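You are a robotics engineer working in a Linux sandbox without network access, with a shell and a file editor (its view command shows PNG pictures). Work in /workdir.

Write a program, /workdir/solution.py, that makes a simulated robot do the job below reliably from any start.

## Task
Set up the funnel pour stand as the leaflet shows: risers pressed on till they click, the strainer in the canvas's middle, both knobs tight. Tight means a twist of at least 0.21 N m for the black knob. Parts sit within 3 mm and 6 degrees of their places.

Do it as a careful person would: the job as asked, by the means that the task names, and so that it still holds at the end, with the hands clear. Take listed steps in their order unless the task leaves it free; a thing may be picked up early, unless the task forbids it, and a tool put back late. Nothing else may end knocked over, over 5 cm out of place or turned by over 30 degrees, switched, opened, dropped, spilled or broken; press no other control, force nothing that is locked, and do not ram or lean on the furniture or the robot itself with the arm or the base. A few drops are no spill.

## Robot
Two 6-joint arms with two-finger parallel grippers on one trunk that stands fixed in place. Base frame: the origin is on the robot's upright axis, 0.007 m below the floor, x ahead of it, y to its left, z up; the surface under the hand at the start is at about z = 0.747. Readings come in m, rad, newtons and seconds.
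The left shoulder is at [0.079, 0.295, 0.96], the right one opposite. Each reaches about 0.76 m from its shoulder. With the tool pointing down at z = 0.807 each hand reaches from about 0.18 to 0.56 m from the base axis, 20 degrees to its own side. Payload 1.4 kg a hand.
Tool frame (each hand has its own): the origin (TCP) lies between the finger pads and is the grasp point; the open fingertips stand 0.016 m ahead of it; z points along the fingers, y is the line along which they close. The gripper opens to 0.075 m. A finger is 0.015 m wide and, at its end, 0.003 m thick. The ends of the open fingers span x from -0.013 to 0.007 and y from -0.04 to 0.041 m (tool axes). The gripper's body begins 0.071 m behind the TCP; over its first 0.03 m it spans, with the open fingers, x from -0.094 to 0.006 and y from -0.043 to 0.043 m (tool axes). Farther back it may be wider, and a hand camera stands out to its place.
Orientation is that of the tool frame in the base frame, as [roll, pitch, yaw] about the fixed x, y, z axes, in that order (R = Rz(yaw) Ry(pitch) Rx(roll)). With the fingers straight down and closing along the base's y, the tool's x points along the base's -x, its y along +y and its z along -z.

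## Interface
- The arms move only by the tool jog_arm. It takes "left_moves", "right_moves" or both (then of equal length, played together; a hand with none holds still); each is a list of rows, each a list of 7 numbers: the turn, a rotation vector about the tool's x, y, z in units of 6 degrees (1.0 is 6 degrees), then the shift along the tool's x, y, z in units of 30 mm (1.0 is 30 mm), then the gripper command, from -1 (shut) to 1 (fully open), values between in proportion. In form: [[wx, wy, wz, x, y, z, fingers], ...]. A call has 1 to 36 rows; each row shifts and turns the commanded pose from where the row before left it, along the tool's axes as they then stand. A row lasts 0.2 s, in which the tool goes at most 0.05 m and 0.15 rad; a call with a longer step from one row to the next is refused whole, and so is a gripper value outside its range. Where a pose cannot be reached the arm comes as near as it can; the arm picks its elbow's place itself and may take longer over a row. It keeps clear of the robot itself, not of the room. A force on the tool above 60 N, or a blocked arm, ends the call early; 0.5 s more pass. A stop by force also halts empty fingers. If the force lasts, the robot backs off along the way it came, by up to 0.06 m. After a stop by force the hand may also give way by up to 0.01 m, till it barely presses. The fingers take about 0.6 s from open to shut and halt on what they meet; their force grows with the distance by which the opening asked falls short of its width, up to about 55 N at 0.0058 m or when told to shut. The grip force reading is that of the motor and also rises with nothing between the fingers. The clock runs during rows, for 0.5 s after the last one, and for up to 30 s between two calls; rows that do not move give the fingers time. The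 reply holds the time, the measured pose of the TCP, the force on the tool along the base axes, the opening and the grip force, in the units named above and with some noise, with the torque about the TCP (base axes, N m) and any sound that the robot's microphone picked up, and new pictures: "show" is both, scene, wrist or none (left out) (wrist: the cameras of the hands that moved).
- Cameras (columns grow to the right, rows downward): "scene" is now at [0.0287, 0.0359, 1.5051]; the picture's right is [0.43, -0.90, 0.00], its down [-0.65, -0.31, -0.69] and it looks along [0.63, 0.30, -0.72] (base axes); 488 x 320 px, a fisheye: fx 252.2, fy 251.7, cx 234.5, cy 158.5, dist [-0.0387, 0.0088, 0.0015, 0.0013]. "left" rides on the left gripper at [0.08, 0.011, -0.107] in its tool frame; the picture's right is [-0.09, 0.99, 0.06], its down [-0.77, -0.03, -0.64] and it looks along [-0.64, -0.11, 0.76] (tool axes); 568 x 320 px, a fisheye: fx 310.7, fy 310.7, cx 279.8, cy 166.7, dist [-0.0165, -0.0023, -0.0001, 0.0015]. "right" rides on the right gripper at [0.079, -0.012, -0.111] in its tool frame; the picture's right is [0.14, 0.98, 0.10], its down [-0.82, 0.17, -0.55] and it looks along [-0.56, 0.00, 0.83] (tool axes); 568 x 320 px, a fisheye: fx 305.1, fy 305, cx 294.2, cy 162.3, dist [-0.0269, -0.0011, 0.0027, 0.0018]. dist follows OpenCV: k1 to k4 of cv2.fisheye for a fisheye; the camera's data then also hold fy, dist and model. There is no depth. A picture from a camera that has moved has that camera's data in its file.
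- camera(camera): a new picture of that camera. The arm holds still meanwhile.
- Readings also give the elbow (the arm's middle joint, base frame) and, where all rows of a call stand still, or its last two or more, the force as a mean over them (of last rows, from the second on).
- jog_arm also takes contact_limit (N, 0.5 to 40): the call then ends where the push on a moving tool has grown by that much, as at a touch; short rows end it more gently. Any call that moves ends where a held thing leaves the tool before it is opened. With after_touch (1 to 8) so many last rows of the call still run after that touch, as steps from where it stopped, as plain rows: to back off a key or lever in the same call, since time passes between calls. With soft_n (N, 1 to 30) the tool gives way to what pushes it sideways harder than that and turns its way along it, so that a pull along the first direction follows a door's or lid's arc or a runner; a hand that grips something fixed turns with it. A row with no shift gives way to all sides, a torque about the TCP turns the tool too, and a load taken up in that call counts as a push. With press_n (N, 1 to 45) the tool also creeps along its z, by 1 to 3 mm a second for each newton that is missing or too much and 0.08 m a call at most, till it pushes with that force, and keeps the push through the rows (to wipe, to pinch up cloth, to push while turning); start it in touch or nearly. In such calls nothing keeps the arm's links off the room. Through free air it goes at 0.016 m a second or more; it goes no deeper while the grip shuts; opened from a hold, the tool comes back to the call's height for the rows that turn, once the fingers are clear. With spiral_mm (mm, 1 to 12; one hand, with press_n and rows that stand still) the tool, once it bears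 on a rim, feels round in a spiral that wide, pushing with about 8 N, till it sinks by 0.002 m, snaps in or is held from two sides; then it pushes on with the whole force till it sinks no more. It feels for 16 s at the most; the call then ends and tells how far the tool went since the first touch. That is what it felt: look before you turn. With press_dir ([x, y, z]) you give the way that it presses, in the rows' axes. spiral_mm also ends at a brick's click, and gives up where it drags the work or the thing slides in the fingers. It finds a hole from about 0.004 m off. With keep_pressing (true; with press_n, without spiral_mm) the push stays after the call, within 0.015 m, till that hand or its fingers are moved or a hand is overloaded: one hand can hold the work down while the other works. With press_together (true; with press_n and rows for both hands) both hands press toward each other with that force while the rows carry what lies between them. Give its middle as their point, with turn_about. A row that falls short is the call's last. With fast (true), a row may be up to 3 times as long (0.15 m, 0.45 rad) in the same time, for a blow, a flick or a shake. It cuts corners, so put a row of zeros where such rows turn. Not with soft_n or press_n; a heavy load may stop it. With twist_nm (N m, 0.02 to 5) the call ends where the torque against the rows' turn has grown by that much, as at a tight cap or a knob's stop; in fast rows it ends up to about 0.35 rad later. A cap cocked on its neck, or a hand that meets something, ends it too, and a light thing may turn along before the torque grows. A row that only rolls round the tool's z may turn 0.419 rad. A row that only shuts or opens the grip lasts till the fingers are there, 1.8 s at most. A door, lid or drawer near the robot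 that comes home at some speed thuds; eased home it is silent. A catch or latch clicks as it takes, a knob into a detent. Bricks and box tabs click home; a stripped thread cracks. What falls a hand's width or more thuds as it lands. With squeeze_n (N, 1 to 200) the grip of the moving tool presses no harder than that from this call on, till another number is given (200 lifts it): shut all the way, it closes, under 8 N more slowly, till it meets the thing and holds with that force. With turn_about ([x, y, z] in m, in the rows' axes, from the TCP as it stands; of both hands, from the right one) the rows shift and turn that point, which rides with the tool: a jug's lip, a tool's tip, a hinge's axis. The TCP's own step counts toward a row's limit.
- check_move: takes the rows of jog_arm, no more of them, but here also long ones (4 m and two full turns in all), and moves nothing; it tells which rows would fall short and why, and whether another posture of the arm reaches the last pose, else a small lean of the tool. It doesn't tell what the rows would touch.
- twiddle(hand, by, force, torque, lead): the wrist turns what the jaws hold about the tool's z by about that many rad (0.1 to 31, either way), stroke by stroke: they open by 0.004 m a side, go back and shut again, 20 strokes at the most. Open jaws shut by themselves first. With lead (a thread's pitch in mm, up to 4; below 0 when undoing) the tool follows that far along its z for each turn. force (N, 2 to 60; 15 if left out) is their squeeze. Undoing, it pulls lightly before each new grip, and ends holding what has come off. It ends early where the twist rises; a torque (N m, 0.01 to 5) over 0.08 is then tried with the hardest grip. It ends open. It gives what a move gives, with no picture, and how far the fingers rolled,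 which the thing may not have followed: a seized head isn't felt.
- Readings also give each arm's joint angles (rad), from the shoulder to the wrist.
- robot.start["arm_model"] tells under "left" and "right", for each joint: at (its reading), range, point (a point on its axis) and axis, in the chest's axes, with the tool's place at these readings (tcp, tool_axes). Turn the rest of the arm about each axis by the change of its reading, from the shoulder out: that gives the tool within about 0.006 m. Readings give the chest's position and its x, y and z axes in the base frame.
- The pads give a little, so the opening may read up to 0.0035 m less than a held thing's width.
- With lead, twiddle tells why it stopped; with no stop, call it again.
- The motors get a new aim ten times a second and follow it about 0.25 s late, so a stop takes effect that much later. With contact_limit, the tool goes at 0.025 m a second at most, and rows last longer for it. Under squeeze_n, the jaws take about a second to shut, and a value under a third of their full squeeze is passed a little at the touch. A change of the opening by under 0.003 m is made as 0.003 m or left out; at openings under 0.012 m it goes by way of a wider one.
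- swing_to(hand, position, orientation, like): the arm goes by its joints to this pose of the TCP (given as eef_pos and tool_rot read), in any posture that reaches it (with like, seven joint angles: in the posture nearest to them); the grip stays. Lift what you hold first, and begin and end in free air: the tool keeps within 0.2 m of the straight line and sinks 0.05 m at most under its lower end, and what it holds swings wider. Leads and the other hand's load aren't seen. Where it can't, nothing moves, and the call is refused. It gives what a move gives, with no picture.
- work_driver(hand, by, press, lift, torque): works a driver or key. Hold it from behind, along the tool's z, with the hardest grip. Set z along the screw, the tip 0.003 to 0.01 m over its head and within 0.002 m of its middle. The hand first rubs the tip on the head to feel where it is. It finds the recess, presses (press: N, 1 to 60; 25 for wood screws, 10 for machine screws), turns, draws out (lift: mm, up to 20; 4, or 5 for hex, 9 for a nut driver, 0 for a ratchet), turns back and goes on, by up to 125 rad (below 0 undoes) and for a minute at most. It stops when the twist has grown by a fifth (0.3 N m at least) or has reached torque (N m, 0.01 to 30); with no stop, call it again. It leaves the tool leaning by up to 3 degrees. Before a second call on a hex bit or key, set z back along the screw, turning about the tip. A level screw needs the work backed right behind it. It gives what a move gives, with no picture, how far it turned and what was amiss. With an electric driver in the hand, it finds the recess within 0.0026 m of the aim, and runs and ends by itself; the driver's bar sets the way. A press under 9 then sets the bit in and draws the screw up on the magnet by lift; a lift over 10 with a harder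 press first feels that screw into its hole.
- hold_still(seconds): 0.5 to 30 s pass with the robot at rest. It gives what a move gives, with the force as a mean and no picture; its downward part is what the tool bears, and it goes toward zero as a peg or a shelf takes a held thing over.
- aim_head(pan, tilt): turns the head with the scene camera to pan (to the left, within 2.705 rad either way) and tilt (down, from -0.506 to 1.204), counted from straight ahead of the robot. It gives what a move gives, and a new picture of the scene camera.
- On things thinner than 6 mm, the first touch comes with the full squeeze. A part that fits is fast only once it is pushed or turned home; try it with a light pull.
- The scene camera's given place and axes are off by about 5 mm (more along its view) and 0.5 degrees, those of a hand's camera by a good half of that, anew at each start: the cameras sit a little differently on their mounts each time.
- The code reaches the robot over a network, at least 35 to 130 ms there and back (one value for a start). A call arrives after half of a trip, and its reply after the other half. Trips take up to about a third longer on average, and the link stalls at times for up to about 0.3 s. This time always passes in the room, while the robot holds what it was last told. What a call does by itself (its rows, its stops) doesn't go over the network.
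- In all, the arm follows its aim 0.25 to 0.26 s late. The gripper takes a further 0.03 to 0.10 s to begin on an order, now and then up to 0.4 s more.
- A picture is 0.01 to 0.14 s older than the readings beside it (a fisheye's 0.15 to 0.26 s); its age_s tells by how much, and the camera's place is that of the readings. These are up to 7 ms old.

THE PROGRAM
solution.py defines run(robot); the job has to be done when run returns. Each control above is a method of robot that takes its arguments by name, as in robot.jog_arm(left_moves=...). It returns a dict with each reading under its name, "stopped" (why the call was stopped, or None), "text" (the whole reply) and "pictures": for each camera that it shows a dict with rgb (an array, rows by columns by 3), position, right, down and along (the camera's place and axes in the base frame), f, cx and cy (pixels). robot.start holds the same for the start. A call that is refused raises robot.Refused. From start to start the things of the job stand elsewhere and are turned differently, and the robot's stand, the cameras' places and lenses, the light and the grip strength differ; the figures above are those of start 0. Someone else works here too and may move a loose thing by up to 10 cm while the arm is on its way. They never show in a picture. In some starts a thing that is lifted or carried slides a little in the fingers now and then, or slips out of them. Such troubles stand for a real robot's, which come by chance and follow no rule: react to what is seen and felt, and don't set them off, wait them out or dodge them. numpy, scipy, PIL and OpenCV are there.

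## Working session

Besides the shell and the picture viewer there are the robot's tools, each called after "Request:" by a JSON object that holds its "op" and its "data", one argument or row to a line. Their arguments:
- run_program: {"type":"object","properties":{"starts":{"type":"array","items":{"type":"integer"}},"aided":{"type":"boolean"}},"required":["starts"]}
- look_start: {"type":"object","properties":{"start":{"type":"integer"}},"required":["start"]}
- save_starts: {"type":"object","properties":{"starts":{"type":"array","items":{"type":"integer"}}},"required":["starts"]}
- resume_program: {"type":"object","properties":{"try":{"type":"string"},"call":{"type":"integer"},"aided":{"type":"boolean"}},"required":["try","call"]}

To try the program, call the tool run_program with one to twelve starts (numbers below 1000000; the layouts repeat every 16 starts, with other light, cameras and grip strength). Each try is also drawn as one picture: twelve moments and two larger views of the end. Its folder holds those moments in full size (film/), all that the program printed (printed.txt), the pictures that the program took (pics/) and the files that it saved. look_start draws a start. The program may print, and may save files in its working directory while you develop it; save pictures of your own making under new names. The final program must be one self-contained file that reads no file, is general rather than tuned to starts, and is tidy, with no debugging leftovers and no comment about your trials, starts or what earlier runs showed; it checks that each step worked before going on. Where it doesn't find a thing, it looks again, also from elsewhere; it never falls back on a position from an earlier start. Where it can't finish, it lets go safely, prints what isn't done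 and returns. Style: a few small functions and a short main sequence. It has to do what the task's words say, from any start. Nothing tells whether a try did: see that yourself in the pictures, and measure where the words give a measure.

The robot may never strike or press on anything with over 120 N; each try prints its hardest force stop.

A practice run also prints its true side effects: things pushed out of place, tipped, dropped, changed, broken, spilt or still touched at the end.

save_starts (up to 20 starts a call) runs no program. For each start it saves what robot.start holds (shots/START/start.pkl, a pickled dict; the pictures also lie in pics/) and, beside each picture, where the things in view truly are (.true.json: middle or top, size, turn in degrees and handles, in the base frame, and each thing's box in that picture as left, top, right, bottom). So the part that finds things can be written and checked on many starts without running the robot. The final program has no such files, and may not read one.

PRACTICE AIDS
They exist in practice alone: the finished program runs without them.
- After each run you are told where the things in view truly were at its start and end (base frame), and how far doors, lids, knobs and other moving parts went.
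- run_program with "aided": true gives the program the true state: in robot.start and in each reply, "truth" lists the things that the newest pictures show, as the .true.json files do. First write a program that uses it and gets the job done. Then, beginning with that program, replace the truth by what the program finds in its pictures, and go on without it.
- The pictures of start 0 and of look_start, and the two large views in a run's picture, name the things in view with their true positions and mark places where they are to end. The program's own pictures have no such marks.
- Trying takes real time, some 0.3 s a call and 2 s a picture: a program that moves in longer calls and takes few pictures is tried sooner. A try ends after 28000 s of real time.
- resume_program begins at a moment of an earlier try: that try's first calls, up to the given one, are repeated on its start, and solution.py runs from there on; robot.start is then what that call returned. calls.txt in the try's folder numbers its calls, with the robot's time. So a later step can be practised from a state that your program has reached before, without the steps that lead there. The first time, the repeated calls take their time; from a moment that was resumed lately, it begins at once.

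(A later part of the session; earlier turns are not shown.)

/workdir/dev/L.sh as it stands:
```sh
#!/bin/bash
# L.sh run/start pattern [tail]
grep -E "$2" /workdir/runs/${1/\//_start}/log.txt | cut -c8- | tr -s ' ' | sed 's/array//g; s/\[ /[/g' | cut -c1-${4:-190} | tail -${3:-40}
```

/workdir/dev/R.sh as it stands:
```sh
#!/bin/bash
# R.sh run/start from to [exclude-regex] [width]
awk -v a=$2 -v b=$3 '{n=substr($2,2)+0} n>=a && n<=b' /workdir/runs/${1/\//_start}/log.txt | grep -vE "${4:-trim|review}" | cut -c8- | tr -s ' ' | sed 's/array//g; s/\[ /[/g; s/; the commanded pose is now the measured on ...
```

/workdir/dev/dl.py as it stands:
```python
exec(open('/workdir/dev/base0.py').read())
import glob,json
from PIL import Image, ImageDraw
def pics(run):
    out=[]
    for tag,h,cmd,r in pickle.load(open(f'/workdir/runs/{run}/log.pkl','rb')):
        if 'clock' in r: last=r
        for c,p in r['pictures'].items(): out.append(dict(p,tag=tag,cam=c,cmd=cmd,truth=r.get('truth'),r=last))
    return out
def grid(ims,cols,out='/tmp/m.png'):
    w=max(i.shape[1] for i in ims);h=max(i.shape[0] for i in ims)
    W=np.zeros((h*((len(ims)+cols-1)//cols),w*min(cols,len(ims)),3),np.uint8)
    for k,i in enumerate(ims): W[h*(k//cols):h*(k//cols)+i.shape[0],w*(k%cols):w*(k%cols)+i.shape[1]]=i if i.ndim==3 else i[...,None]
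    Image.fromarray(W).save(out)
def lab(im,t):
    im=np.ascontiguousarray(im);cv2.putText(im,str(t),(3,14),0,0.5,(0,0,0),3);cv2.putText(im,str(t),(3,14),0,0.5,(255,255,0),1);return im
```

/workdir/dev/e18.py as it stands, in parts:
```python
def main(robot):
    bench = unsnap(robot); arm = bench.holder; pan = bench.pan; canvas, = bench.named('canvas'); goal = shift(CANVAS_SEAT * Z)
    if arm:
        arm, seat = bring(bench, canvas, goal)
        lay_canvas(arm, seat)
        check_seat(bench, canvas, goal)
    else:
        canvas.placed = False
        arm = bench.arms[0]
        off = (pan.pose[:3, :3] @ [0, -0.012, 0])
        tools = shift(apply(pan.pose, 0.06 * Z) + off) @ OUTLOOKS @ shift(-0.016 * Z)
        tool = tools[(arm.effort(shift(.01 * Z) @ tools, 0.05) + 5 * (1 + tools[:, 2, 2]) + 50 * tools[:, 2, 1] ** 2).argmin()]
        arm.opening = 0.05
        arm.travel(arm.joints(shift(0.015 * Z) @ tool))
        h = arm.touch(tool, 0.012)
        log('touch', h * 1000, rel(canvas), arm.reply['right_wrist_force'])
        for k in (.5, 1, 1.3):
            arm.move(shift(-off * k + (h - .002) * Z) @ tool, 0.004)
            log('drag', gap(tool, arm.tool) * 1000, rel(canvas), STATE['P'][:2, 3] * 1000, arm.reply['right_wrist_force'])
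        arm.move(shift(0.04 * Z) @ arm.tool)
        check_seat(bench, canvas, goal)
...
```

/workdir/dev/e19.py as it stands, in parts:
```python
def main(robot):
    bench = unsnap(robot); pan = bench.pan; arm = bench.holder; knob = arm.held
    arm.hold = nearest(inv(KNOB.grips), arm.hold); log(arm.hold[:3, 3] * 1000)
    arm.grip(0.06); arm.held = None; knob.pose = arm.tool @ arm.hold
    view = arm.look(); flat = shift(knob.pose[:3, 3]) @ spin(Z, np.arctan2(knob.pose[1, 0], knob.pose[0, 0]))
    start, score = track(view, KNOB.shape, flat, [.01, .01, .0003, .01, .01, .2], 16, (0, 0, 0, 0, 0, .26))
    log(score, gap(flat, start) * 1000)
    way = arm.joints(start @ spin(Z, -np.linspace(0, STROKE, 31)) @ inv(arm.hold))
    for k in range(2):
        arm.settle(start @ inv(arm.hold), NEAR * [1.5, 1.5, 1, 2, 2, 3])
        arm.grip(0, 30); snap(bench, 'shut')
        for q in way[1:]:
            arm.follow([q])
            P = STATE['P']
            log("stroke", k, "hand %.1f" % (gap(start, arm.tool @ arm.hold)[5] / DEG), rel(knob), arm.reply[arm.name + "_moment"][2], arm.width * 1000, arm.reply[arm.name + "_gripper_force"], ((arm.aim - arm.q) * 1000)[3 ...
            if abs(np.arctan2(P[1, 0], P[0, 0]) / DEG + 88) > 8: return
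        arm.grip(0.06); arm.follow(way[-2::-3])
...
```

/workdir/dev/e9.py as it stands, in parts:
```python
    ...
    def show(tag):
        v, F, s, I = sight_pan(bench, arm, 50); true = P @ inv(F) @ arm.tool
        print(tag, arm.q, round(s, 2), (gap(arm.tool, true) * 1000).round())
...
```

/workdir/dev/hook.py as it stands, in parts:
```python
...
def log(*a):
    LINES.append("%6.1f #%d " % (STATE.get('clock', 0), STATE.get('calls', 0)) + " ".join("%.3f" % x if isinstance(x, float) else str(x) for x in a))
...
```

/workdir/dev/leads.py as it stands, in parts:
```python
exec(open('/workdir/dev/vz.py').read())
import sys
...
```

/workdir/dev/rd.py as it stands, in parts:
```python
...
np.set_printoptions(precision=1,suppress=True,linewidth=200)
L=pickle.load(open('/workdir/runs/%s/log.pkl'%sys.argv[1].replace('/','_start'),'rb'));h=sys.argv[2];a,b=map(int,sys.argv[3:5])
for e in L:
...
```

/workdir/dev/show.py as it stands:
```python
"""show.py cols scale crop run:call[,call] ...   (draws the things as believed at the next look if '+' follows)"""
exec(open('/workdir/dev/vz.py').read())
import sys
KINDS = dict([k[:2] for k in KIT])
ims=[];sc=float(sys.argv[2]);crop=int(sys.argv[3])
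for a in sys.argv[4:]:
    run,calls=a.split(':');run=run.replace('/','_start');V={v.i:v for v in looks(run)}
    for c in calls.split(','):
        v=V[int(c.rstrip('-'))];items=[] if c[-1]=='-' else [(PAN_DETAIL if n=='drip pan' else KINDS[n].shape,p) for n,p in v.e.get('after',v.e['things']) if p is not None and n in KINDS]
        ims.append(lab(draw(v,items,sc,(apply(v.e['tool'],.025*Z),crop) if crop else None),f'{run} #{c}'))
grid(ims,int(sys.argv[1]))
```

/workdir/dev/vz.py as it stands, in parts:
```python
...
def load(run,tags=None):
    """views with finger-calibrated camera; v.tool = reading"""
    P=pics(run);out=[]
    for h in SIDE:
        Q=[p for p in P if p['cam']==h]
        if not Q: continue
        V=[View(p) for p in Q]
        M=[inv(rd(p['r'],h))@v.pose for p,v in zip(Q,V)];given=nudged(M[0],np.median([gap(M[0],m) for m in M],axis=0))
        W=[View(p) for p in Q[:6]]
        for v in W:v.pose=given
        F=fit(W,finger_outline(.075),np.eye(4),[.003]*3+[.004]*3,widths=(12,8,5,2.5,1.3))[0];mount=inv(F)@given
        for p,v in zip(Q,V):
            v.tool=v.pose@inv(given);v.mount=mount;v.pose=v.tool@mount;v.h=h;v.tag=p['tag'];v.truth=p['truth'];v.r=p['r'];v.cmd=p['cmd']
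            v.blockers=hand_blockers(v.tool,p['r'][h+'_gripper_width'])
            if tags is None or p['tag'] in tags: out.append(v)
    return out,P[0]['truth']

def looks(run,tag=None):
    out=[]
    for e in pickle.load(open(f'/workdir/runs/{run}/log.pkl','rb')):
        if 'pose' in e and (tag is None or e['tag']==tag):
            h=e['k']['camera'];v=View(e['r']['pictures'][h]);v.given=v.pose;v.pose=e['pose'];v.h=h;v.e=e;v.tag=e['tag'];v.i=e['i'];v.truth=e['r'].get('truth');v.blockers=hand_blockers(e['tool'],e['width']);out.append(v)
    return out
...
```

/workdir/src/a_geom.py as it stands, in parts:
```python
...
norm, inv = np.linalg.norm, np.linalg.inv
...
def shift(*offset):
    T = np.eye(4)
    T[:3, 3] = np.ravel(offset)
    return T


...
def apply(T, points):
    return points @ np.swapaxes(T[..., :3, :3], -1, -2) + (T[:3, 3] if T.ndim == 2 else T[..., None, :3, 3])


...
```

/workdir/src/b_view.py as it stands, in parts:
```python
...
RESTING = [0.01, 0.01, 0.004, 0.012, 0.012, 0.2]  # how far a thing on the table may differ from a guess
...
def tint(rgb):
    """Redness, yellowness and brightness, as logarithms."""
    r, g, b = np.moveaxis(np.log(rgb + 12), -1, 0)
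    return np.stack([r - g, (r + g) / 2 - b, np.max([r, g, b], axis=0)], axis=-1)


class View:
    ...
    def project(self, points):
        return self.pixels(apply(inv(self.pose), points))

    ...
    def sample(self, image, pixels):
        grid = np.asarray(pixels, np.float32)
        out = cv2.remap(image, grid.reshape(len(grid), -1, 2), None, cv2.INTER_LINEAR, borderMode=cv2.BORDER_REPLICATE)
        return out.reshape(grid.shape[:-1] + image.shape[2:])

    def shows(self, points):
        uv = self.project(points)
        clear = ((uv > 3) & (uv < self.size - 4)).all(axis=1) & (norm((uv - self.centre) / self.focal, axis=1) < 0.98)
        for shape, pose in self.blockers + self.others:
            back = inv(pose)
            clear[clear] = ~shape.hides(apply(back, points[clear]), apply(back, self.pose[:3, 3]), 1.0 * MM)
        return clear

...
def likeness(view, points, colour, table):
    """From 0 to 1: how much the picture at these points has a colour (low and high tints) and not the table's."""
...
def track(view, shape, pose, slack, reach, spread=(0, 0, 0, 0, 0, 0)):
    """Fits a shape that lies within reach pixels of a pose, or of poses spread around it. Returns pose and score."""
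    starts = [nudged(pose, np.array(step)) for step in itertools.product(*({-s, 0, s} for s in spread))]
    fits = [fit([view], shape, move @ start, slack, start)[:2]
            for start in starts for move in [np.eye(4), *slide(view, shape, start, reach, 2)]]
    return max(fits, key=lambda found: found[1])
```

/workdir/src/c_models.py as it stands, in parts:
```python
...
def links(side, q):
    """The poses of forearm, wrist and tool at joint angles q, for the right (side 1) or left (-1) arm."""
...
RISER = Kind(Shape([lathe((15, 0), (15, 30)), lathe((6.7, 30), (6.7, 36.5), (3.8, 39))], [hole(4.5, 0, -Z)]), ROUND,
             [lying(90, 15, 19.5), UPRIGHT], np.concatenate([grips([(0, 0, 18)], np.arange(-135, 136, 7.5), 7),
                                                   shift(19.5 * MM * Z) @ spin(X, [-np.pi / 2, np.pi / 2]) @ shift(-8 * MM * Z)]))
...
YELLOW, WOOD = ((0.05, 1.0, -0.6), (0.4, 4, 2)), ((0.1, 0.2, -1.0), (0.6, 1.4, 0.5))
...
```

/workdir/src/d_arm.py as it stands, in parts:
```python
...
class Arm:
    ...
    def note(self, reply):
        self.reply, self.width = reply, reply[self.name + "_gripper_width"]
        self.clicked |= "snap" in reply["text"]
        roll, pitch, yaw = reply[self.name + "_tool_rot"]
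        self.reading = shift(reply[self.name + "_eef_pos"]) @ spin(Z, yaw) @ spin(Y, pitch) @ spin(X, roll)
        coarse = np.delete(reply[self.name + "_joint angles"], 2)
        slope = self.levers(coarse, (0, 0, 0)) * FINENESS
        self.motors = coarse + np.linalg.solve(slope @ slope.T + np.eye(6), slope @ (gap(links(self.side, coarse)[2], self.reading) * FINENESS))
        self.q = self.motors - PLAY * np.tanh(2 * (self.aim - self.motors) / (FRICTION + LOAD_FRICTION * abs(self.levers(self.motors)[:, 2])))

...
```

```bash
cd /workdir && cat dev/vz.py; cat > dev/tp.py <<'E'
"""tp.py run hand snapcall from to : believed tool pose in the true pan frame"""
exec(open('/workdir/dev/vz.py').read())
import sys
np.set_printoptions(precision=1,suppress=True,linewidth=200)
run='/workdir/runs/%s/'%sys.argv[1].replace('/','_start');L=pickle.load(open(run+'log.pkl','rb'));h=sys.argv[2];S=pickle.load(open(run+'snap%s.pkl'%sys.argv[3],'rb'));a,b=map(int,sys.argv[4:6])
side=1 if h=='right' else -1;err=S['arms'][0 if side==1 else 1]['error'];P=S['things'][1][1]
for e in L:
    r=e['r']
    if a<=e['i']<=b and h+'_eef_pos' in r:
        q=np.delete(r[h+'_joint angles'],2);T=inv(P)@shift(err[6:])@links(side,q+err[:6])[2]
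        print(e['i'],e['n'][:5],T[:3,3]*1000,'z',(T[:3,2]*100).round(),'F',np.array(r[h+'_wrist_force']),'M',r[h+'_moment'],'w',r[h+'_gripper_width'],r[h+'_gripper_force'])
E
python3 dev/tp.py 046/3 right 678 684 695; python3 dev/tp.py 046/13 right 534 550 560;python3 dev/tp.py 046/0 left 619 625 636
```

```text
exec(open('/workdir/dev/dl.py').read())
fk0,ik0=fk,ik
import os
for f in sorted(glob.glob('/workdir/src/[a-y]_*.py')): exec(compile(open(f).read(),f,'exec'))
def draw(view,items,scale=2,crop=None,gamma=0.8,flip=True):
    im=cv2.resize(((view.rgb/255)**gamma*255).astype(np.uint8),None,fx=scale,fy=scale,interpolation=cv2.INTER_CUBIC)
    cols=[(255,0,0),(0,255,0),(0,80,255),(255,0,255),(0,255,255)]
    for k,(sh,T) in enumerate(items):
        _,uv,n,l=view.outline(sh,T)
        for u,nn,ll in zip(uv,n,l):
            t=np.array([nn[1],-nn[0]])*ll*0.2
            a,b=[tuple(int(round(x*16)) for x in (u+s*t+0.5)*scale-0.5) for s in(-1,1)]
            cv2.line(im,a,b,cols[k%5],1,cv2.LINE_AA,4)
    if crop is not None:
        c=(view.project(np.asarray(crop[0]))+.5)*scale;r=int(crop[1]*scale)
        im=cv2.getRectSubPix(im,(2*r,2*r),(float(int(c[0]))+.5,float(int(c[1]))+.5))
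    return np.ascontiguousarray(im[::-1,::-1]) if flip and view.size[0]==568 else im
def tpose(t): return shift(t['centre'])@turn(Z*t['yaw']*DEG)
def rrect(a,b,r,z):
    return np.array([[sx*(a-r)+r*np.cos(t),sy*(b-r)+r*np.sin(t),z] for k,(sx,sy) in enumerate([(1,1),(-1,1),(-1,-1),(1,-1)]) for t in k*np.pi/2+np.linspace(0,np.pi/2,5)])
from scipy.spatial import cKDTree
def bundle(make,par,D,fixed=(),widths=(4,4,3,3,2,2,1.5,1.5,1.2,1.2,1,1),slack=[.02]*3+[.1]*3,sig=3.0):
    """D: list of [views, pose, prior]"""
    keys=[k for k in par if k not in fixed];par=dict(par)
    for w in widths:
        S=make(**par);dP=[]
        for k in keys:
            S2=make(**dict(par,**{k:par[k]+0.002}));d=(S2.points[cKDTree(S2.points).query(S.points)[1]]-S.points)/0.002
            d[norm(d,axis=1)>0.004]=0;dP.append(d)
        tree=cKDTree(S.points);H=np.eye(len(keys))/sig**2;g=np.zeros(len(keys));sc=[]
        for d in D:
            d[1],s,_=fit(d[0],S,d[1],slack,d[2] if len(d)>2 else None,(w,));sc.append(s);T=d[1]
            A=np.zeros((6+len(keys),)*2);A[:6,:6]=np.diag(1/np.square(slack));b=np.zeros(len(A))
            if len(d)>2:b[:6]=A[:6,:6]@gap(T,d[2])
            for v in d[0]:
                e=Edges(v,S,T,int(2*w+2));B=inv(v.pose)
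                if not len(e.uv):continue
                idx=tree.query(e.points)[1]
                J=[e.travel(B@nudged(T,1e-5*x))/1e-5 for x in np.eye(6)]
                J+=[((v.project(apply(T,e.points+0.01*x[idx]))-e.uv)*e.normals).sum(1)/0.01 for x in dP]
                J=np.array(J);m,wt=e.match(np.zeros(len(idx)),w);W=J*wt*e.length/(6*w*w);A+=W@J.T;b+=W@m
            K=A[6:,:6]@inv(A[:6,:6]);H+=A[6:,6:]-K@A[:6,6:];g+=b[6:]-K@b[:6]
        for k,x in zip(keys,np.linalg.solve(H,g)): par[k]=round(float(par[k]+1.5*x),2)
    print(round(np.mean(sc),3),par);return par,sc
def load(run,tags=None):
    """views with finger-calibrated camera; v.tool = reading"""
    P=pics(run);out=[]
    for h in SIDE:
        Q=[p for p in P if p['cam']==h]
        if not Q: continue
        V=[View(p) for p in Q]
        M=[inv(rd(p['r'],h))@v.pose for p,v in zip(Q,V)];given=nudged(M[0],np.median([gap(M[0],m) for m in M],axis=0))
        W=[View(p) for p in Q[:6]]
        for v in W:v.pose=given
        F=fit(W,finger_outline(.075),np.eye(4),[.003]*3+[.004]*3,widths=(12,8,5,2.5,1.3))[0];mount=inv(F)@given
        for p,v in zip(Q,V):
            v.tool=v.pose@inv(given);v.mount=mount;v.pose=v.tool@mount;v.h=h;v.tag=p['tag'];v.truth=p['truth'];v.r=p['r'];v.cmd=p['cmd']
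            v.blockers=hand_blockers(v.tool,p['r'][h+'_gripper_width'])
            if tags is None or p['tag'] in tags: out.append(v)
    return out,P[0]['truth']

def looks(run,tag=None):
    out=[]
    for e in pickle.load(open(f'/workdir/runs/{run}/log.pkl','rb')):
        if 'pose' in e and (tag is None or e['tag']==tag):
            h=e['k']['camera'];v=View(e['r']['pictures'][h]);v.given=v.pose;v.pose=e['pose'];v.h=h;v.e=e;v.tag=e['tag'];v.i=e['i'];v.truth=e['r'].get('truth');v.blockers=hand_blockers(e['tool'],e['width']);out.append(v)
    return out
def true_pose(t, kind):
    return shift(t['centre']) @ spin(Z, (t['yaw'] + (180 if kind is POST else 0)) * DEG) @ spin(Y, t['tilt'] * DEG) @ shift(-kind.shape.centre[2] * Z)
684 aim_h [ -3.4 -43.1 135.7] z [-26.  79. -55.] F [ 1.1 -3.9  1.8] M [-0.1, 0.14, 0.13] w 0.0165 31.8
685 jog_a [ -5.  -44.1 122.5] z [-27.  78. -56.] F [-1.1 -3.1  2.1] M [-0.19, 0.01, -0.04] w 0.0165 31.0
686 jog_a [ -5.4 -43.8 120.4] z [-27.  78. -56.] F [-1.2 -5.1  2.5] M [-0.03, -0.01, -0.08] w 0.0165 31.8
687 jog_a [ -5.9 -43.8 120.4] z [-27.  78. -56.] F [-0.5 -3.2  1.9] M [-0.07, -0.03, -0.09] w 0.017 7.4
688 jog_a [ -6.9 -47.1 115.8] z [-26.  81. -53.] F [ 1.8 -0.1  3.9] M [-0.17, -0.07, 0.1] w 0.017 7.8
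689 jog_a [ -3.3 -61.8  94.2] z [-27.  81. -52.] F [1.2 0.4 5.1] M [-0.16, -0.26, -0.01] w 0.0205 8.7
690 jog_a [ -5.  -74.3  71.8] z [-29.  79. -54.] F [2.  1.  3.6] M [-0.22, -0.23, 0.01] w 0.0235 8.7
691 jog_a [ -8.1 -91.6  59.1] z [-29.  81. -51.] F [-0.2  1.   0.1] M [-0.02, 0.06, 0.04] w 0.0 10.1
692 swing [ -8.6 -92.4  59.1] z [-30.  81. -51.] F [-0.6 -0.9  0.2] M [-0.06, 0.03, 0.04] w 0.0 9.8
693 swing [ -8.6 -92.4  59.1] z [-30.  81. -51.] F [-0.9  0.6  1.2] M [-0.07, 0.03, 0.0] w 0.0 9.7
694 jog_a [ -8.6 -92.4  59.1] z [-30.  81. -51.] F [ 0.1  0.3 -0.3] M [0.0, 0.02, -0.05] w 0.014 0.1
695 jog_a [   1.5 -123.9   78.5] z [-30.  81. -50.] F [ 2.8  5.7 -4.5] M [0.06, 0.03, 0.11] w 0.014 0.0
550 aim_h [ -0.8  43.4 132. ] z [ 34. -77. -54.] F [-1.1 -3.2  1.6] M [0.2, 0.07, 0.02] w 0.0166 26.6
551 jog_a [ -0.4  41.8 117.6] z [ 33. -78. -54.] F [-1.3 -3.4  3.1] M [0.03, 0.16, 0.04] w 0.0166 26.3
552 jog_a [ -0.4  41.6 117.3] z [ 33. -78. -54.] F [-0.9 -4.2  1.7] M [0.03, 0.14, 0.05] w 0.0169 6.8
553 jog_a [  0.4  45.3 110.6] z [ 32. -80. -51.] F [2.3 0.9 4.1] M [-0.13, -0.02, 0.11] w 0.0169 7.0
554 jog_a [ 0.5 55.6 95.9] z [ 33. -80. -50.] F [1.8 0.8 5.5] M [-0.24, -0.26, 0.02] w 0.0194 7.6
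555 jog_a [ 1.3 67.5 74.7] z [ 35. -79. -50.] F [ 2.3 -0.8  4.7] M [-0.19, -0.32, -0.02] w 0.0248 8.3
556 jog_a [-2.6 80.5 55.2] z [ 32. -79. -52.] F [-0.1 -0.1 -0.1] M [-0.06, -0.03, 0.03] w 0.0227 4.1
557 swing [-2.3 79.3 56.6] z [ 32. -79. -52.] F [0.8 0.9 0.1] M [-0.07, -0.05, 0.0] w 0.023 4.9
558 swing [-2.3 79.3 56.6] z [ 32. -79. -52.] F [1.  0.6 0.2] M [-0.05, 0.0, -0.01] w 0.023 5.5
559 jog_a [-0.4 77.5 87.8] z [ 32. -79. -52.] F [ 0.7 -0.5 -0.9] M [-0.01, -0.01, -0.01] w 0.0 0.0
560 swing [-0.6 77.6 87. ] z [ 32. -79. -52.] F [ 0.5  0.5 -0.6] M [-0.05, -0.03, -0.02] w 0.0 0.1
625 aim_h [ 19.5 -54.1 128.1] z [ -0.  87. -50.] F [0.2 0.6 3.1] M [0.07, 0.19, -0.15] w 0.0166 25.8
626 jog_a [ 19.8 -55.2 114.6] z [  0.  86. -51.] F [-0.7  1.7  3.1] M [0.14, 0.07, 0.03] w 0.0166 26.3
627 jog_a [ 20.2 -54.6 114.9] z [  0.  86. -51.] F [-1.   0.4  3.5] M [0.2, 0.09, 0.04] w 0.017 7.1
628 jog_a [ 19.7 -56.1 110.1] z [ -1.  88. -48.] F [2.6 1.2 3.5] M [0.12, 0.05, -0.09] w 0.017 7.0
629 jog_a [ 19.4 -67.6  94.8] z [ -2.  89. -46.] F [2.5 0.4 4. ] M [0.15, -0.11, -0.07] w 0.0184 8.1
630 jog_a [ 19.4 -76.4  76.7] z [ -1.  88. -47.] F [3.4 0.6 5.2] M [0.26, -0.1, 0.06] w 0.0203 8.8
631 jog_a [ 21.  -82.4  64.1] z [  1.  89. -46.] F [6.9 1.1 4.1] M [0.17, -0.09, 0.06] w 0.0208 8.0
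632 jog_a [ 21.7 -90.   63. ] z [ -0.  89. -45.] F [-0.5 -1.2  0.6] M [0.07, -0.02, 0.03] w 0.0 38.5
633 swing [ 21.4 -90.1  63.1] z [ -1.  89. -45.] F [-1.3  0.2 -0.7] M [-0.01, -0.03, 0.01] w 0.0 38.6
634 swing [ 21.4 -90.1  63.1] z [ -1.  89. -45.] F [-0.4  0.  -0.5] M [0.01, 0.01, -0.01] w 0.0 38.3
635 jog_a [ 21.4 -90.1  63.1] z [ -1.  89. -45.] F [0.  0.3 0.7] M [-0.03, 0.02, -0.01] w 0.0141 0.1
636 jog_a [  23.2 -126.2   80.7] z [  0.  89. -46.] F [ 3.6 -0.9 -5.4] M [-0.04, 0.02, -0.12] w 0.0141 0.1
```

```bash
cd /workdir && dev/R.sh 046/0 924 1000 "trim|review|anchor|line|felt|corner" 170;  dev/R.sh 046/0 1090 1491 "trim|review|anchor|refit|corner|table|survey|at grasp" 150 | awk 'NR<12 || NR%3==0' | head -50; python3 dev/show.py 2 1.35 0 046/0:926,930 046/1:100,102
```

```text
#924 gripped 0.019 0.019
#926 hold 0.478 [-0.2 0.1 -0.3 0.3 3.6 0.7]
#926 plan post take [inf 0.] put [1.3 0.1] total 0.721 spot 0 arm 1 grip 171 0.000 [0.6 0.3 -0.8] [0. -0.8 -0.6] [0.5 0.1 0.9]
#926 SNAP holding post
#928 hold 0.477 [-0.6 0. -0.1 0.2 0.2 0.9]
#930 hold 0.473 [-0.2 0. -0.1 -1.4 -2.5 -0.4]
#966 hold 0.469 [-0.2 0. -0.1 -0.6 -2.2 0.8]
#975 hold 0.487 [-0.1 0. 0. -0.9 -0.4 0.5]
#999 hold 0.460 [-0.1 0. 0.1 -0.8 0.1 0.5]
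#1090 SETBACK post the post doesn't go in
#1094 hold 0.346 [-0.1 0. -0.1 0.5 0.8 0.5]
#1108 locate post 0.671 (([-3. , 1.6, -18. ]), ([-0.9, -0.5, -0. ]))
#1108 plan post take [0. 0.1] put [1.3 0.1] total 3.020 spot 0 arm 1 grip 87 2.548 [0.7 0.4 -0.6] [0. -0.6 -0.8] [0.5 0.1 0.9]
#1121 gripped 0.019 0.019
#1123 hold 0.437 [0.1 0. 0.2 0.1 -1.3 2.7]
#1123 plan post take [inf 0.] put [1.3 0.1] total 0.471 spot 0 arm 1 grip 171 0.000 [0.7 0.4 -0.6] [0. -0.6 -0.8] [0.5 0.1 0.9]
#1123 SNAP holding post
#1125 hold 0.510 [-0.5 -0. 0.5 0.4 1.4 0.6]
#1125 line [-0.9 6.5 62.4 23.9 -3.5 -4. ] TRUE [125.2 7.8 69. ] tilt 1 yaw 180 ERR [-1.3 -3. 1.9]
#1127 hold 0.523 [-0.3 -0. 0.4 -0.3 -0.3 0. ]
#1127 line [-2.5 -1.1 27.3 -9.1 3.5 1.4] TRUE [124.1 3.8 43. ] tilt 1 yaw -179 ERR [-1.3 -4.3 -7.2]
#1160 line [0.5 5.5 62.6 16.8 -2.8 9. ] TRUE [126.1 5.8 70. ] tilt 0 yaw -179 ERR [-0.8 -1.5 1.1]
#1183 felt [0 0 0] [-1.3 -2.1 -4.5 -15.3 -18.4 -1.6] TRUE [125. 0.8 8. ] tilt 1 yaw 180 ERR [-2.7 -1.9 -4. ]
#1205 gripped 0.019 0.019
#1207 SNAP holding post
#1212 hold 0.447 [0.4 -0. 0.1 -1. 3.9 1. ]
#1233 hold 0.455 [0.2 -0.2 0.1 -3.7 1.6 -0.8]
#1236 line [0.9 -0.1 36.9 1.7 -6.4 -8.6] TRUE [126. -0.2 44. ] tilt 1 yaw 180 ERR [-0.6 -0. 1.4]
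#1260 plan post take [0.8 0.3] put [1.3 0.1] total 0.412 spot 0 arm 1 grip 83 0.280 [0. -0.3 -0.9] [0. -0.3 -0.9] [0.5 0.1 0.9]
#1272 plan post take [inf 0.] put [1.3 0.1] total 0.140 spot 0 arm 1 grip 171 0.000 [0. -0.3 -0.9] [0. -0.4 -0.9] [0.5 0.1 0.9]
#1274 line [0.2 0.6 51.2 1.1 -7.2 2.7] TRUE [126. 0.8 59. ] tilt 1 yaw 180 ERR [-1.4 -0.3 0.7]
#1313 felt [0 0 0] [0.7 -0.2 -0.3 -4.2 3.2 0.3] TRUE [126. -0.2 7. ] tilt 1 yaw 180 ERR [-0.1 0.3 1.2]
#1329 gripped 0.019 0.019
#1331 SNAP holding post
#1335 hold 0.516 [-0.2 0. -0.2 0.1 -2.4 -1.6]
#1353 hold 0.498 [-0.1 0. 0. -0.5 0.1 -0.7]
#1361 line [-0.7 0.7 38.8 -7.8 3.3 -2.9] TRUE [125. 0.8 45. ] tilt 1 yaw 179 ERR [-0.4 0.4 2.3]
#1392 plan post take [1. 0.2] put [1.3 0.1] total 0.590 spot 0 arm 1 grip 137 0.401 [-0. -0.4 -0.9] [0. -0.4 -0.9] [0.5 0.1 0.9]
#1404 plan post take [inf 0.] put [1.3 0.1] total 0.189 spot 0 arm 1 grip 171 0.000 [0. -0.4 -0.9] [0. -0.4 -0.9] [0.5 0.1 0.9]
#1406 line [2.8 0.5 53.4 7.5 -18.3 -5.1] TRUE [128. 0.8 64. ] tilt 1 yaw 180 ERR [-1.5 -0.8 -2.1]
#1440 felt [0 0 0] [0.6 -1.7 -2.3 -5.8 0.6 0.1] TRUE [126. 0.8 8. ] tilt 1 yaw -179 ERR [-0.4 -2.1 -1.8]
#1456 gripped 0.019 0.019
#1458 SNAP holding post
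#1463 hold 0.515 [0.1 0. -0.2 -0.7 -0.7 1. ]
#1490 check post 0.339 0.551 [-1.8 0.4 -0.6 -1.7 -2.9 -4.8] TRUE [126. -0.2 7. ] tilt 0 yaw 180 ERR [-1.1 1. 1.9]bash:  9009 Killed                     python3 dev/show.py 2 1.35 0 046/0:926,930 046/1:100,102
```

View /tmp/m.png

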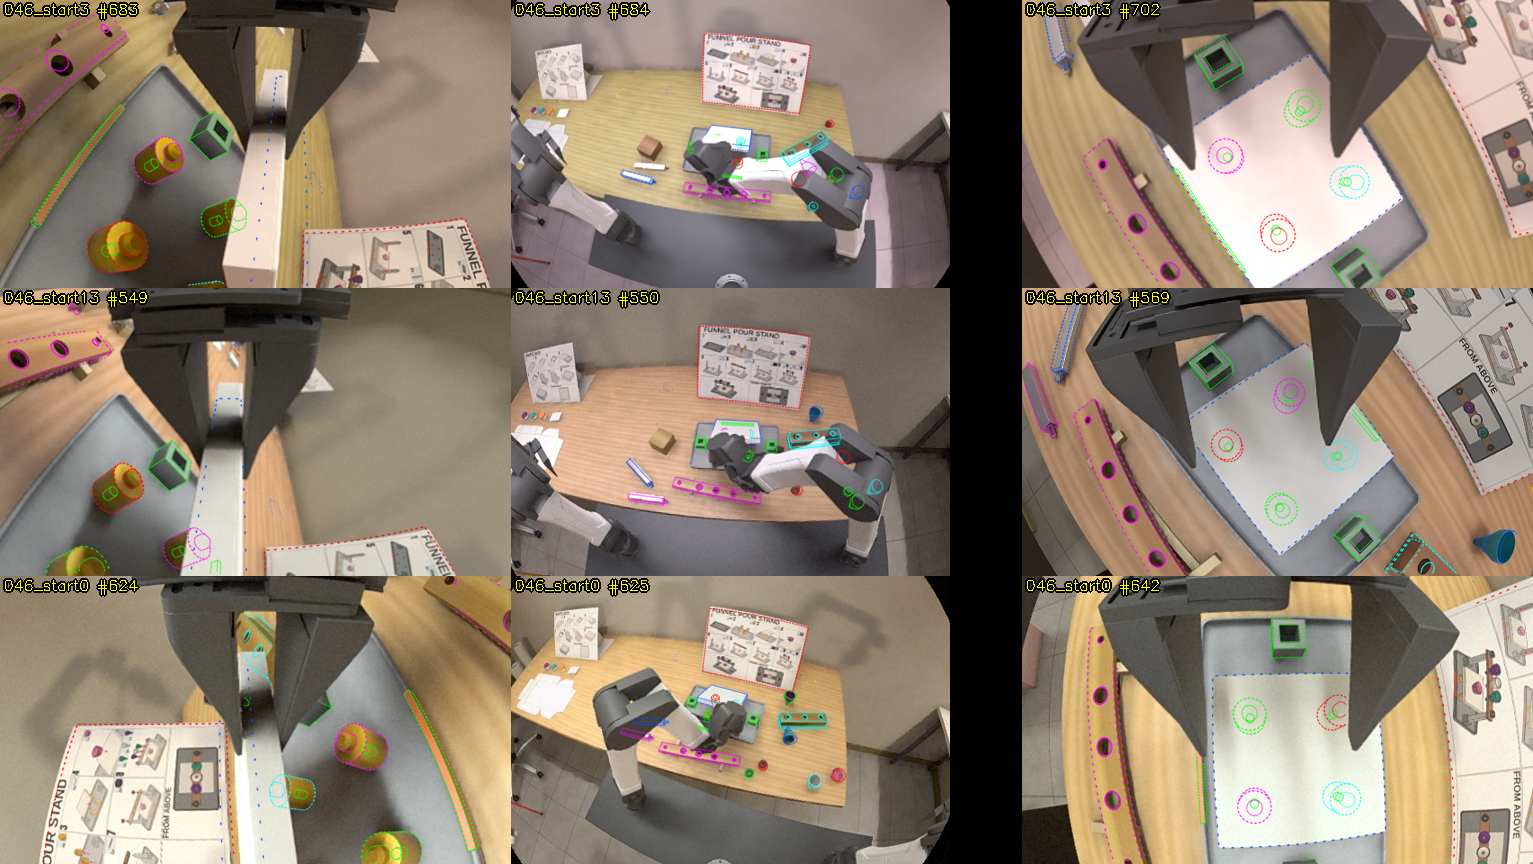

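```bash
cd /workdir && python3 - <<'E'
s=open('dev/vz.py').read()
s=s.replace("def looks(run,tag=None):","def looks(run,tag=None,only=None):").replace("if 'pose' in e and (tag is None or e['tag']==tag):","if 'pose' in e and (tag is None or e['tag']==tag) and (only is None or e['i'] in only):").replace("f'/workdir/runs/{run}/log.pkl'","'/workdir/runs/%s/log.pkl'%run.replace('/','_start')")
open('dev/vz.py','w').write(s)
s=open('dev/show.py').read()
s=s.replace("looks(run)","looks(run,only=[int(c.rstrip('-')) for c in calls.split(',')])")
open('dev/show.py','w').write(s)
E
dev/L.sh 046/0 "check post"; ls -la runs/046_start0/log.pkl; python3 dev/show.py 3 1.0 0 046/0:926,930,1490 046/1:100,102,50
```

```text
#1189 check post 0.373 0.554 [-1.6 0.2 -0.7 0.9 -3.8 -29. ] TRUE [126. -1.2 7. ] tilt 0 yaw 179 ERR [-0.6 2.1 4.9]
#1260 check post 0.340 0.585 [-2.1 -0.1 -0.7 -0.3 -3.4 -0.2] TRUE [126. -0.2 7. ] tilt 0 yaw 180 ERR [-1.1 -1.4 0.4]
#1319 check post 0.318 0.558 [-2.3 -0.3 -0.5 -4.8 0.2 -13.1] TRUE [125. -0.2 7. ] tilt 0 yaw 180 ERR [-0.4 -1.7 -1.5]
#1392 check post 0.333 0.570 [-2.2 -0.5 -0.8 -2.7 -3.9 -36.7] TRUE [126. -0.2 7. ] tilt 0 yaw 179 ERR [-0.9 -1.6 2. ]
#1446 check post 0.330 0.569 [-2.1 -0. -0.8 -2.6 -3.2 3. ] TRUE [125. -0.2 7. ] tilt 0 yaw -179 ERR [-0.1 0.1 -0.2]
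#1490 check post 0.339 0.551 [-1.8 0.4 -0.6 -1.7 -2.9 -4.8] TRUE [126. -0.2 7. ] tilt 0 yaw 180 ERR [-1.1 1. 1.9]
-rw-r--r-- 1 agent agent 131659064 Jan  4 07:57 runs/046_start0/log.pkl
```

View /tmp/m.png

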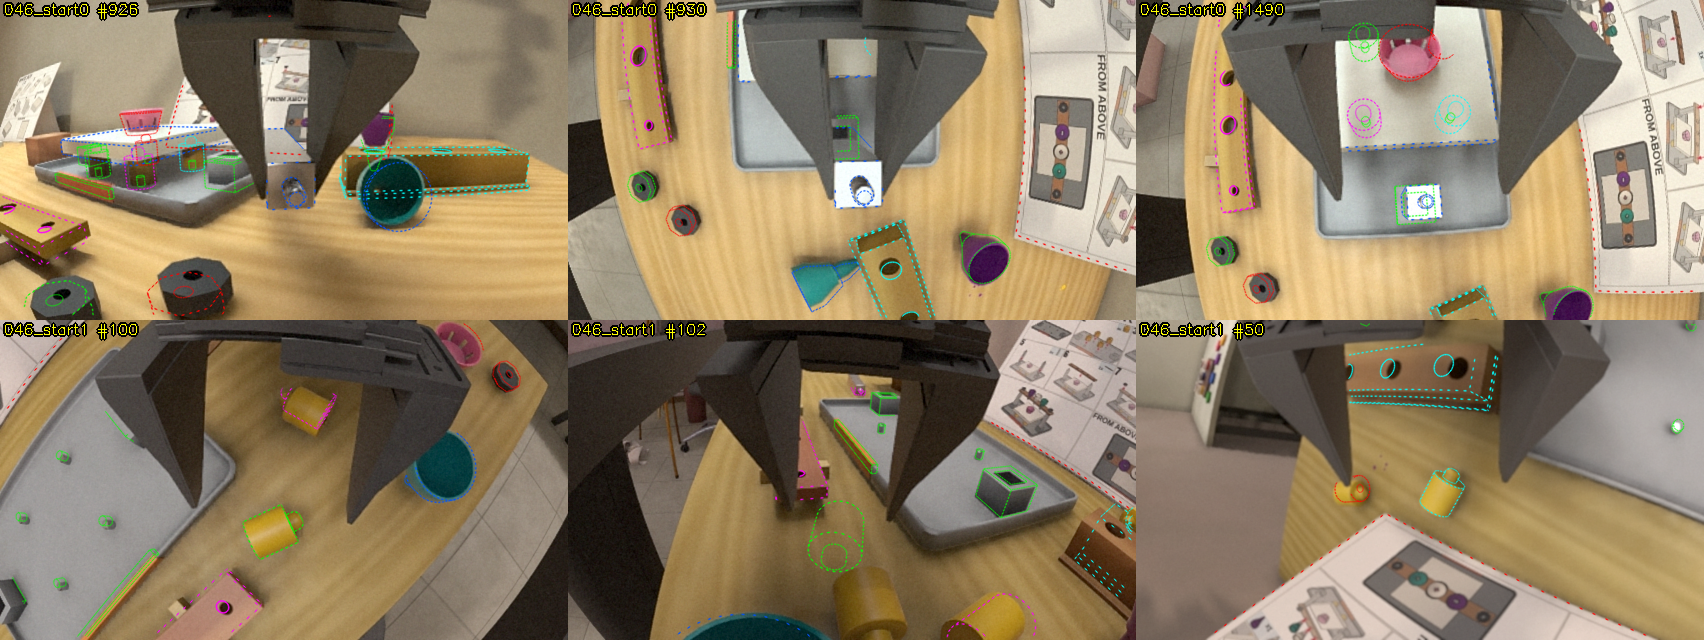

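```bash
cd /workdir && dev/R.sh 046/1 102 410 "trim|review|anchor|line|felt|hold|push|table|at grasp|anew" 150 | head -64; dev/R.sh 046/1 631 721 "trim|review" 110 | head -24
```

```text
#102 refit riser 0.273 [-19. 29.2 10.3 -3.9 0.8 52.4]
#102 SETBACK riser the riser isn't where it was seen
#107 survey drip pan 0.529 [0.5 -0. 0.8] [0. 0. 1.]
#110 locate riser 0.530 (([3.6, -55.9, 0. ]), ([-0., -1., -0.]))
#113 locate riser 0.532 (([1.3, -0.6, 0. ]), ([-0., -1., -0.]))
#113 plan riser take [0.1 1.1] put [0.1 3.4] total 15.240 spot 14 arm 0 grip 37 0.564 [0. 0. -1.] [0. -0. -1.] [0.3 -0.2 0.8]
#115 refit riser 0.557 [0.2 -0.2 -2.5 -1.5 -0.4 12.6]
#118 refit riser 0.553 [0.5 -0.2 -0.8 -1.4 -0.2 -12.9]
#129 gripped 0.039 0.038
#131 plan riser take [0. inf] put [0.1 3.4] total 14.677 spot 14 arm 0 grip 39 0.000 [-0. -0. -1.] [-0. 0. -1.] [0.3 -0.2 0.8]
#145 locate riser 0.471 (([-0.5, -1.7, 1.8]), ([1., 0., -0.]))
#145 plan riser take [0.2 1.2] put [0.1 3.4] total 8.705 spot 52 arm 0 grip 9 0.181 [-0.4 -0. -0.9] [0.2 0.8 -0.6] [0.4 -0.4 0.8]
#147 refit riser 0.626 [-0.4 1.8 -3.2 -0.5 0.3 -6.2]
#150 refit riser 0.600 [-0.1 -0.7 -0. -0.7 -1.3 -5.1]
#161 gripped 0.030 0.029
#163 plan riser take [0. inf] put [0.1 3.4] total 8.480 spot 52 arm 0 grip 39 0.000 [-0.4 -0. -0.9] [0.4 0.7 -0.6] [0.4 -0.4 0.8]
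#179 locate riser 0.386 (([-3.1, -0.7, -0.4]), ([0., -0., 1.]))
#182 locate riser 0.330 (([-1.1, 1.4, -0. ]), ([0., 0., 1.]))
#185 locate riser 0.355 (([0.8, -1.2, 0. ]), ([0., -0., 1.]))
#188 hunt riser [0.5 -0.4 0.8] 0.351 [0.4 -0.4 0.7]
#191 hunt riser [0.3 -0.4 0.8] 0.097 [0.3 -0.4 0.8]
#194 hunt riser [0.5 -0.2 0.8] 0.477 [0.4 -0.4 0.7]
#197 locate riser 0.311 (([-3., -2., 0.]), ([0., -0., 1.]))
#200 locate riser 0.326 (([-4.1, -0.3, -0. ]), ([0., 0., 1.]))
#200 plan riser take [0.2 inf] put [0.1 3.4] total 0.336 spot 0 arm 0 grip 18 0.212 [-0. -0. -1.] [0. 0. -1.] [0.5 -0. 0.8]
#202 refit riser 0.593 [0.8 -0.7 -2.5 0.6 3.4 -107.6]
#205 refit riser 0.564 [0.1 -0.4 -1.6 0.1 4.1 50.4]
#210 gripped 0.030 0.029
#212 plan riser take [0. inf] put [0.1 3.4] total 0.110 spot 0 arm 0 grip 39 0.000 [-0. -0. -1.] [0. -0. -1.] [0.5 -0. 0.8]
#236 > jog_arm heard: snap
#240 DONE riser TRUE [41.6 41.9 8.5] tilt 0 yaw -94 ERR [0.4 0.1 0. ]
#240 SNAP riser
#243 locate riser 0.529 (([-0.4, -2.2, -0.1]), ([0.9, 0.3, -0. ]))
#243 plan riser take [0. 3.3] put [2.4 0. ] total 14.196 spot 29 arm 0 grip 6 0.000 [-0. -0. -1.] [0. 0. -1.] [0.3 -0.2 0.8]
#245 refit riser 0.587 [2.6 2.4 -3.8 -2.2 6.1 -13.5]
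#248 refit riser 0.623 [-0.4 -0.5 0.3 -1.7 5.2 8. ]
#259 gripped 0.030 0.029
#261 plan riser take [0. inf] put [2.4 0. ] total 14.196 spot 29 arm 0 grip 39 0.000 [-0. -0. -1.] [0. 0. -1.] [0.3 -0.2 0.8]
#275 locate riser 0.543 (([-9.5, 2.8, 3.2]), ([0.5, 0.9, 0. ]))
#275 plan riser take [0. 0.2] put [2.4 0. ] total 8.196 spot 26 arm 1 grip 25 0.413 [-0.3 -0.5 -0.8] [-0. -0.6 -0.8] [0.3 0.3 0.8]
#278 refit riser 0.436 [-1. -4.7 3.8 -2. 1.1 -6.9]
#281 refit riser 0.438 [1.4 1.3 0.5 -2.7 1.8 -1.7]
#295 gripped 0.030 0.029
#297 plan riser take [inf 0.] put [2.4 0. ] total 7.793 spot 26 arm 1 grip 39 0.000 [-0.3 -0.5 -0.8] [0. -0.6 -0.8] [0.3 0.3 0.8]
#346 locate riser 0.143 (([0.4, 1.9, -0.1]), ([0., 0., 1.]))
#349 locate riser 0.128 (([0.5, 2.4, -0.1]), ([0., -0., 1.]))
#352 hunt riser [0.3 0.3 0.8] 0.272 [0.3 0.3 0.7]
#355 hunt riser [0.5 0.3 0.8] 0.236 [0.4 0.3 0.8]
#358 hunt riser [0.3 -0. 0.8] 0.091 [0.4 -0. 0.8]
#361 hunt riser [0.5 -0. 0.8] 0.161 [0.6 -0.2 0.8]
#364 hunt riser [0.3 -0.2 0.8] 0.141 [0.3 -0.3 0.8]
#367 hunt riser [0.5 -0.2 0.8] 0.131 [0.6 -0.2 0.7]
#370 hunt riser [0.3 -0.4 0.8] 0.104 [0.3 -0.4 0.8]
#373 hunt riser [0.5 -0.4 0.8] 0.120 [0.4 -0.3 0.8]
#376 locate riser 0.119 (([-3.6, 1.3, -4.6]), ([1. , -0.1, -0. ]))
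#379 locate riser 0.124 (([0.8, 1.1, -0. ]), ([0., -0., 1.]))
#382 hunt riser [0.3 0.3 0.8] 0.276 [0.3 0.3 0.7]
#385 hunt riser [0.5 0.3 0.8] 0.257 [0.4 0.3 0.8]
#388 hunt riser [0.3 -0. 0.8] 0.083 [0.4 -0. 0.8]
#391 hunt riser [0.5 -0. 0.8] 0.113 [0.6 -0.2 0.7]
#394 hunt riser [0.3 -0.2 0.8] 0.148 [0.3 -0.3 0.8]
#397 hunt riser [0.5 -0.2 0.8] 0.132 [0.6 -0.2 0.7]
#400 hunt riser [0.3 -0.4 0.8] 0.098 [0.3 -0.4 0.8]
#403 hunt riser [0.5 -0.4 0.8] 0.121 [0.7 -0.3 0.7]
#633 hunt riser [0.5 -0. 0.8] 0.146 [0.5 -0. 0.7]
#636 hunt riser [0.3 -0. 0.8] 0.267 [0.3 -0.2 0.8]
#639 hunt riser [0.5 -0.2 0.8] 0.151 [0.7 -0.3 0.7]
#642 hunt riser [0.3 -0.2 0.8] 0.288 [0.3 -0.2 0.7]
#645 hunt riser [0.5 0.3 0.8] 0.151 [0.5 0.2 0.8]
#648 hunt riser [0.3 0.3 0.8] 0.084 [0.2 0.3 0.8]
#652 hunt riser [0.5 -0.4 0.8] 0.228 [0.7 -0.3 0.7]
#655 hunt riser [0.3 -0.4 0.8] 0.111 [0.2 -0.3 0.8]
#658 locate riser 0.280 (([-5.3, 1.6, -0.5]), ([0., -0., 1.]))
#661 locate riser 0.228 (([-5.9, 3.8, -0.5]), ([0., 0., 1.]))
#664 hunt riser [0.3 -0.2 0.8] 0.299 [0.3 -0.2 0.7]
#667 hunt riser [0.3 -0. 0.8] 0.252 [0.3 -0.2 0.8]
#670 hunt riser [0.5 -0.2 0.8] 0.184 [0.7 -0.3 0.7]
#673 hunt riser [0.3 -0.4 0.8] 0.127 [0.3 -0.4 0.8]
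#676 hunt riser [0.5 -0. 0.8] 0.144 [0.5 -0. 0.7]
#679 hunt riser [0.5 -0.4 0.8] 0.135 [0.5 -0.3 0.7]
#682 hunt riser [0.3 0.3 0.8] 0.146 [0.2 0.2 0.8]
#685 hunt riser [0.5 0.3 0.8] 0.149 [0.6 0.2 0.8]
#688 locate riser 0.222 (([0.2, -1. , -0. ]), ([0., 0., 1.]))
#691 locate riser 0.275 (([1.7, -0.9, -0. ]), ([0., -0., 1.]))
#694 hunt riser [0.3 -0.2 0.8] 0.291 [0.3 -0.2 0.7]
#697 hunt riser [0.3 -0. 0.8] 0.246 [0.3 -0.2 0.8]
#700 hunt riser [0.5 -0.2 0.8] 0.193 [0.7 -0.3 0.8]
#703 hunt riser [0.3 -0.4 0.8] 0.097 [0.3 -0.4 0.8]
```

```bash
cd /workdir && cat > /tmp/t.py <<'E'
exec(open('/workdir/dev/vz.py').read())
np.set_printoptions(precision=2,suppress=True)
for v in looks('046/1',only=[179,182,346,349,658,661,243]):
    ts=[p for n,p in v.e['things'] if n=='riser' and p is not None]
    p=min(ts,key=lambda p:norm(v.project(p[:3,3])-v.centre))
    p,s=track(v,RISER.shape,p,RESTING,20)
    inside=apply(p,.55*RISER.shape.points+.45*RISER.shape.points.mean(0));t=tint(v.sample(v.rgb,v.project(inside)))
    ar=p[:3,3]+np.mgrid[-1:1:15j,-1:1:15j,0:1].reshape(3,-1).T*.05;ar=ar[v.shows(ar)];tb=np.median(tint(v.sample(v.rgb,v.project(ar))),0)
    print(v.i,v.h,round(s,2),np.percentile(t,[10,50,90],axis=0).T.tolist().__repr__() and np.percentile(t,[10,50,90],axis=0).T.ravel(),tb,likeness(v,inside,YELLOW,tb).mean())
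E
python3 /tmp/t.py; python3 dev/show.py 3 1.0 0 046/1:179-,182-,346-,349-,658-,661-
```

```text
179 right 0.42 [0.27 0.3  0.34 0.73 0.97 1.33 4.85 4.98 5.05] [0.24 0.6  4.71] 0.659586
182 right 0.6 [0.22 0.25 0.28 0.62 0.81 1.1  5.08 5.23 5.31] [0.23 0.59 4.99] 0.40221062
243 right 0.62 [0.24 0.28 0.31 0.76 1.04 1.42 4.83 5.11 5.31] [0.23 0.58 4.98] 0.736246
346 left 0.44 [0.18 0.19 0.22 0.58 0.64 1.   5.18 5.29 5.38] [0.18 0.53 5.1 ] 0.15884945
349 left 0.45 [0.17 0.18 0.21 0.55 0.64 0.99 5.16 5.23 5.33] [0.17 0.51 5.08] 0.17303817
658 right 0.54 [0.24 0.26 0.3  0.57 0.78 1.12 4.92 5.07 5.16] [0.22 0.56 4.94] 0.3576622
661 right 0.6 [0.2  0.22 0.25 0.6  0.66 1.01 5.21 5.31 5.42] [0.21 0.56 5.1 ] 0.1835957
```

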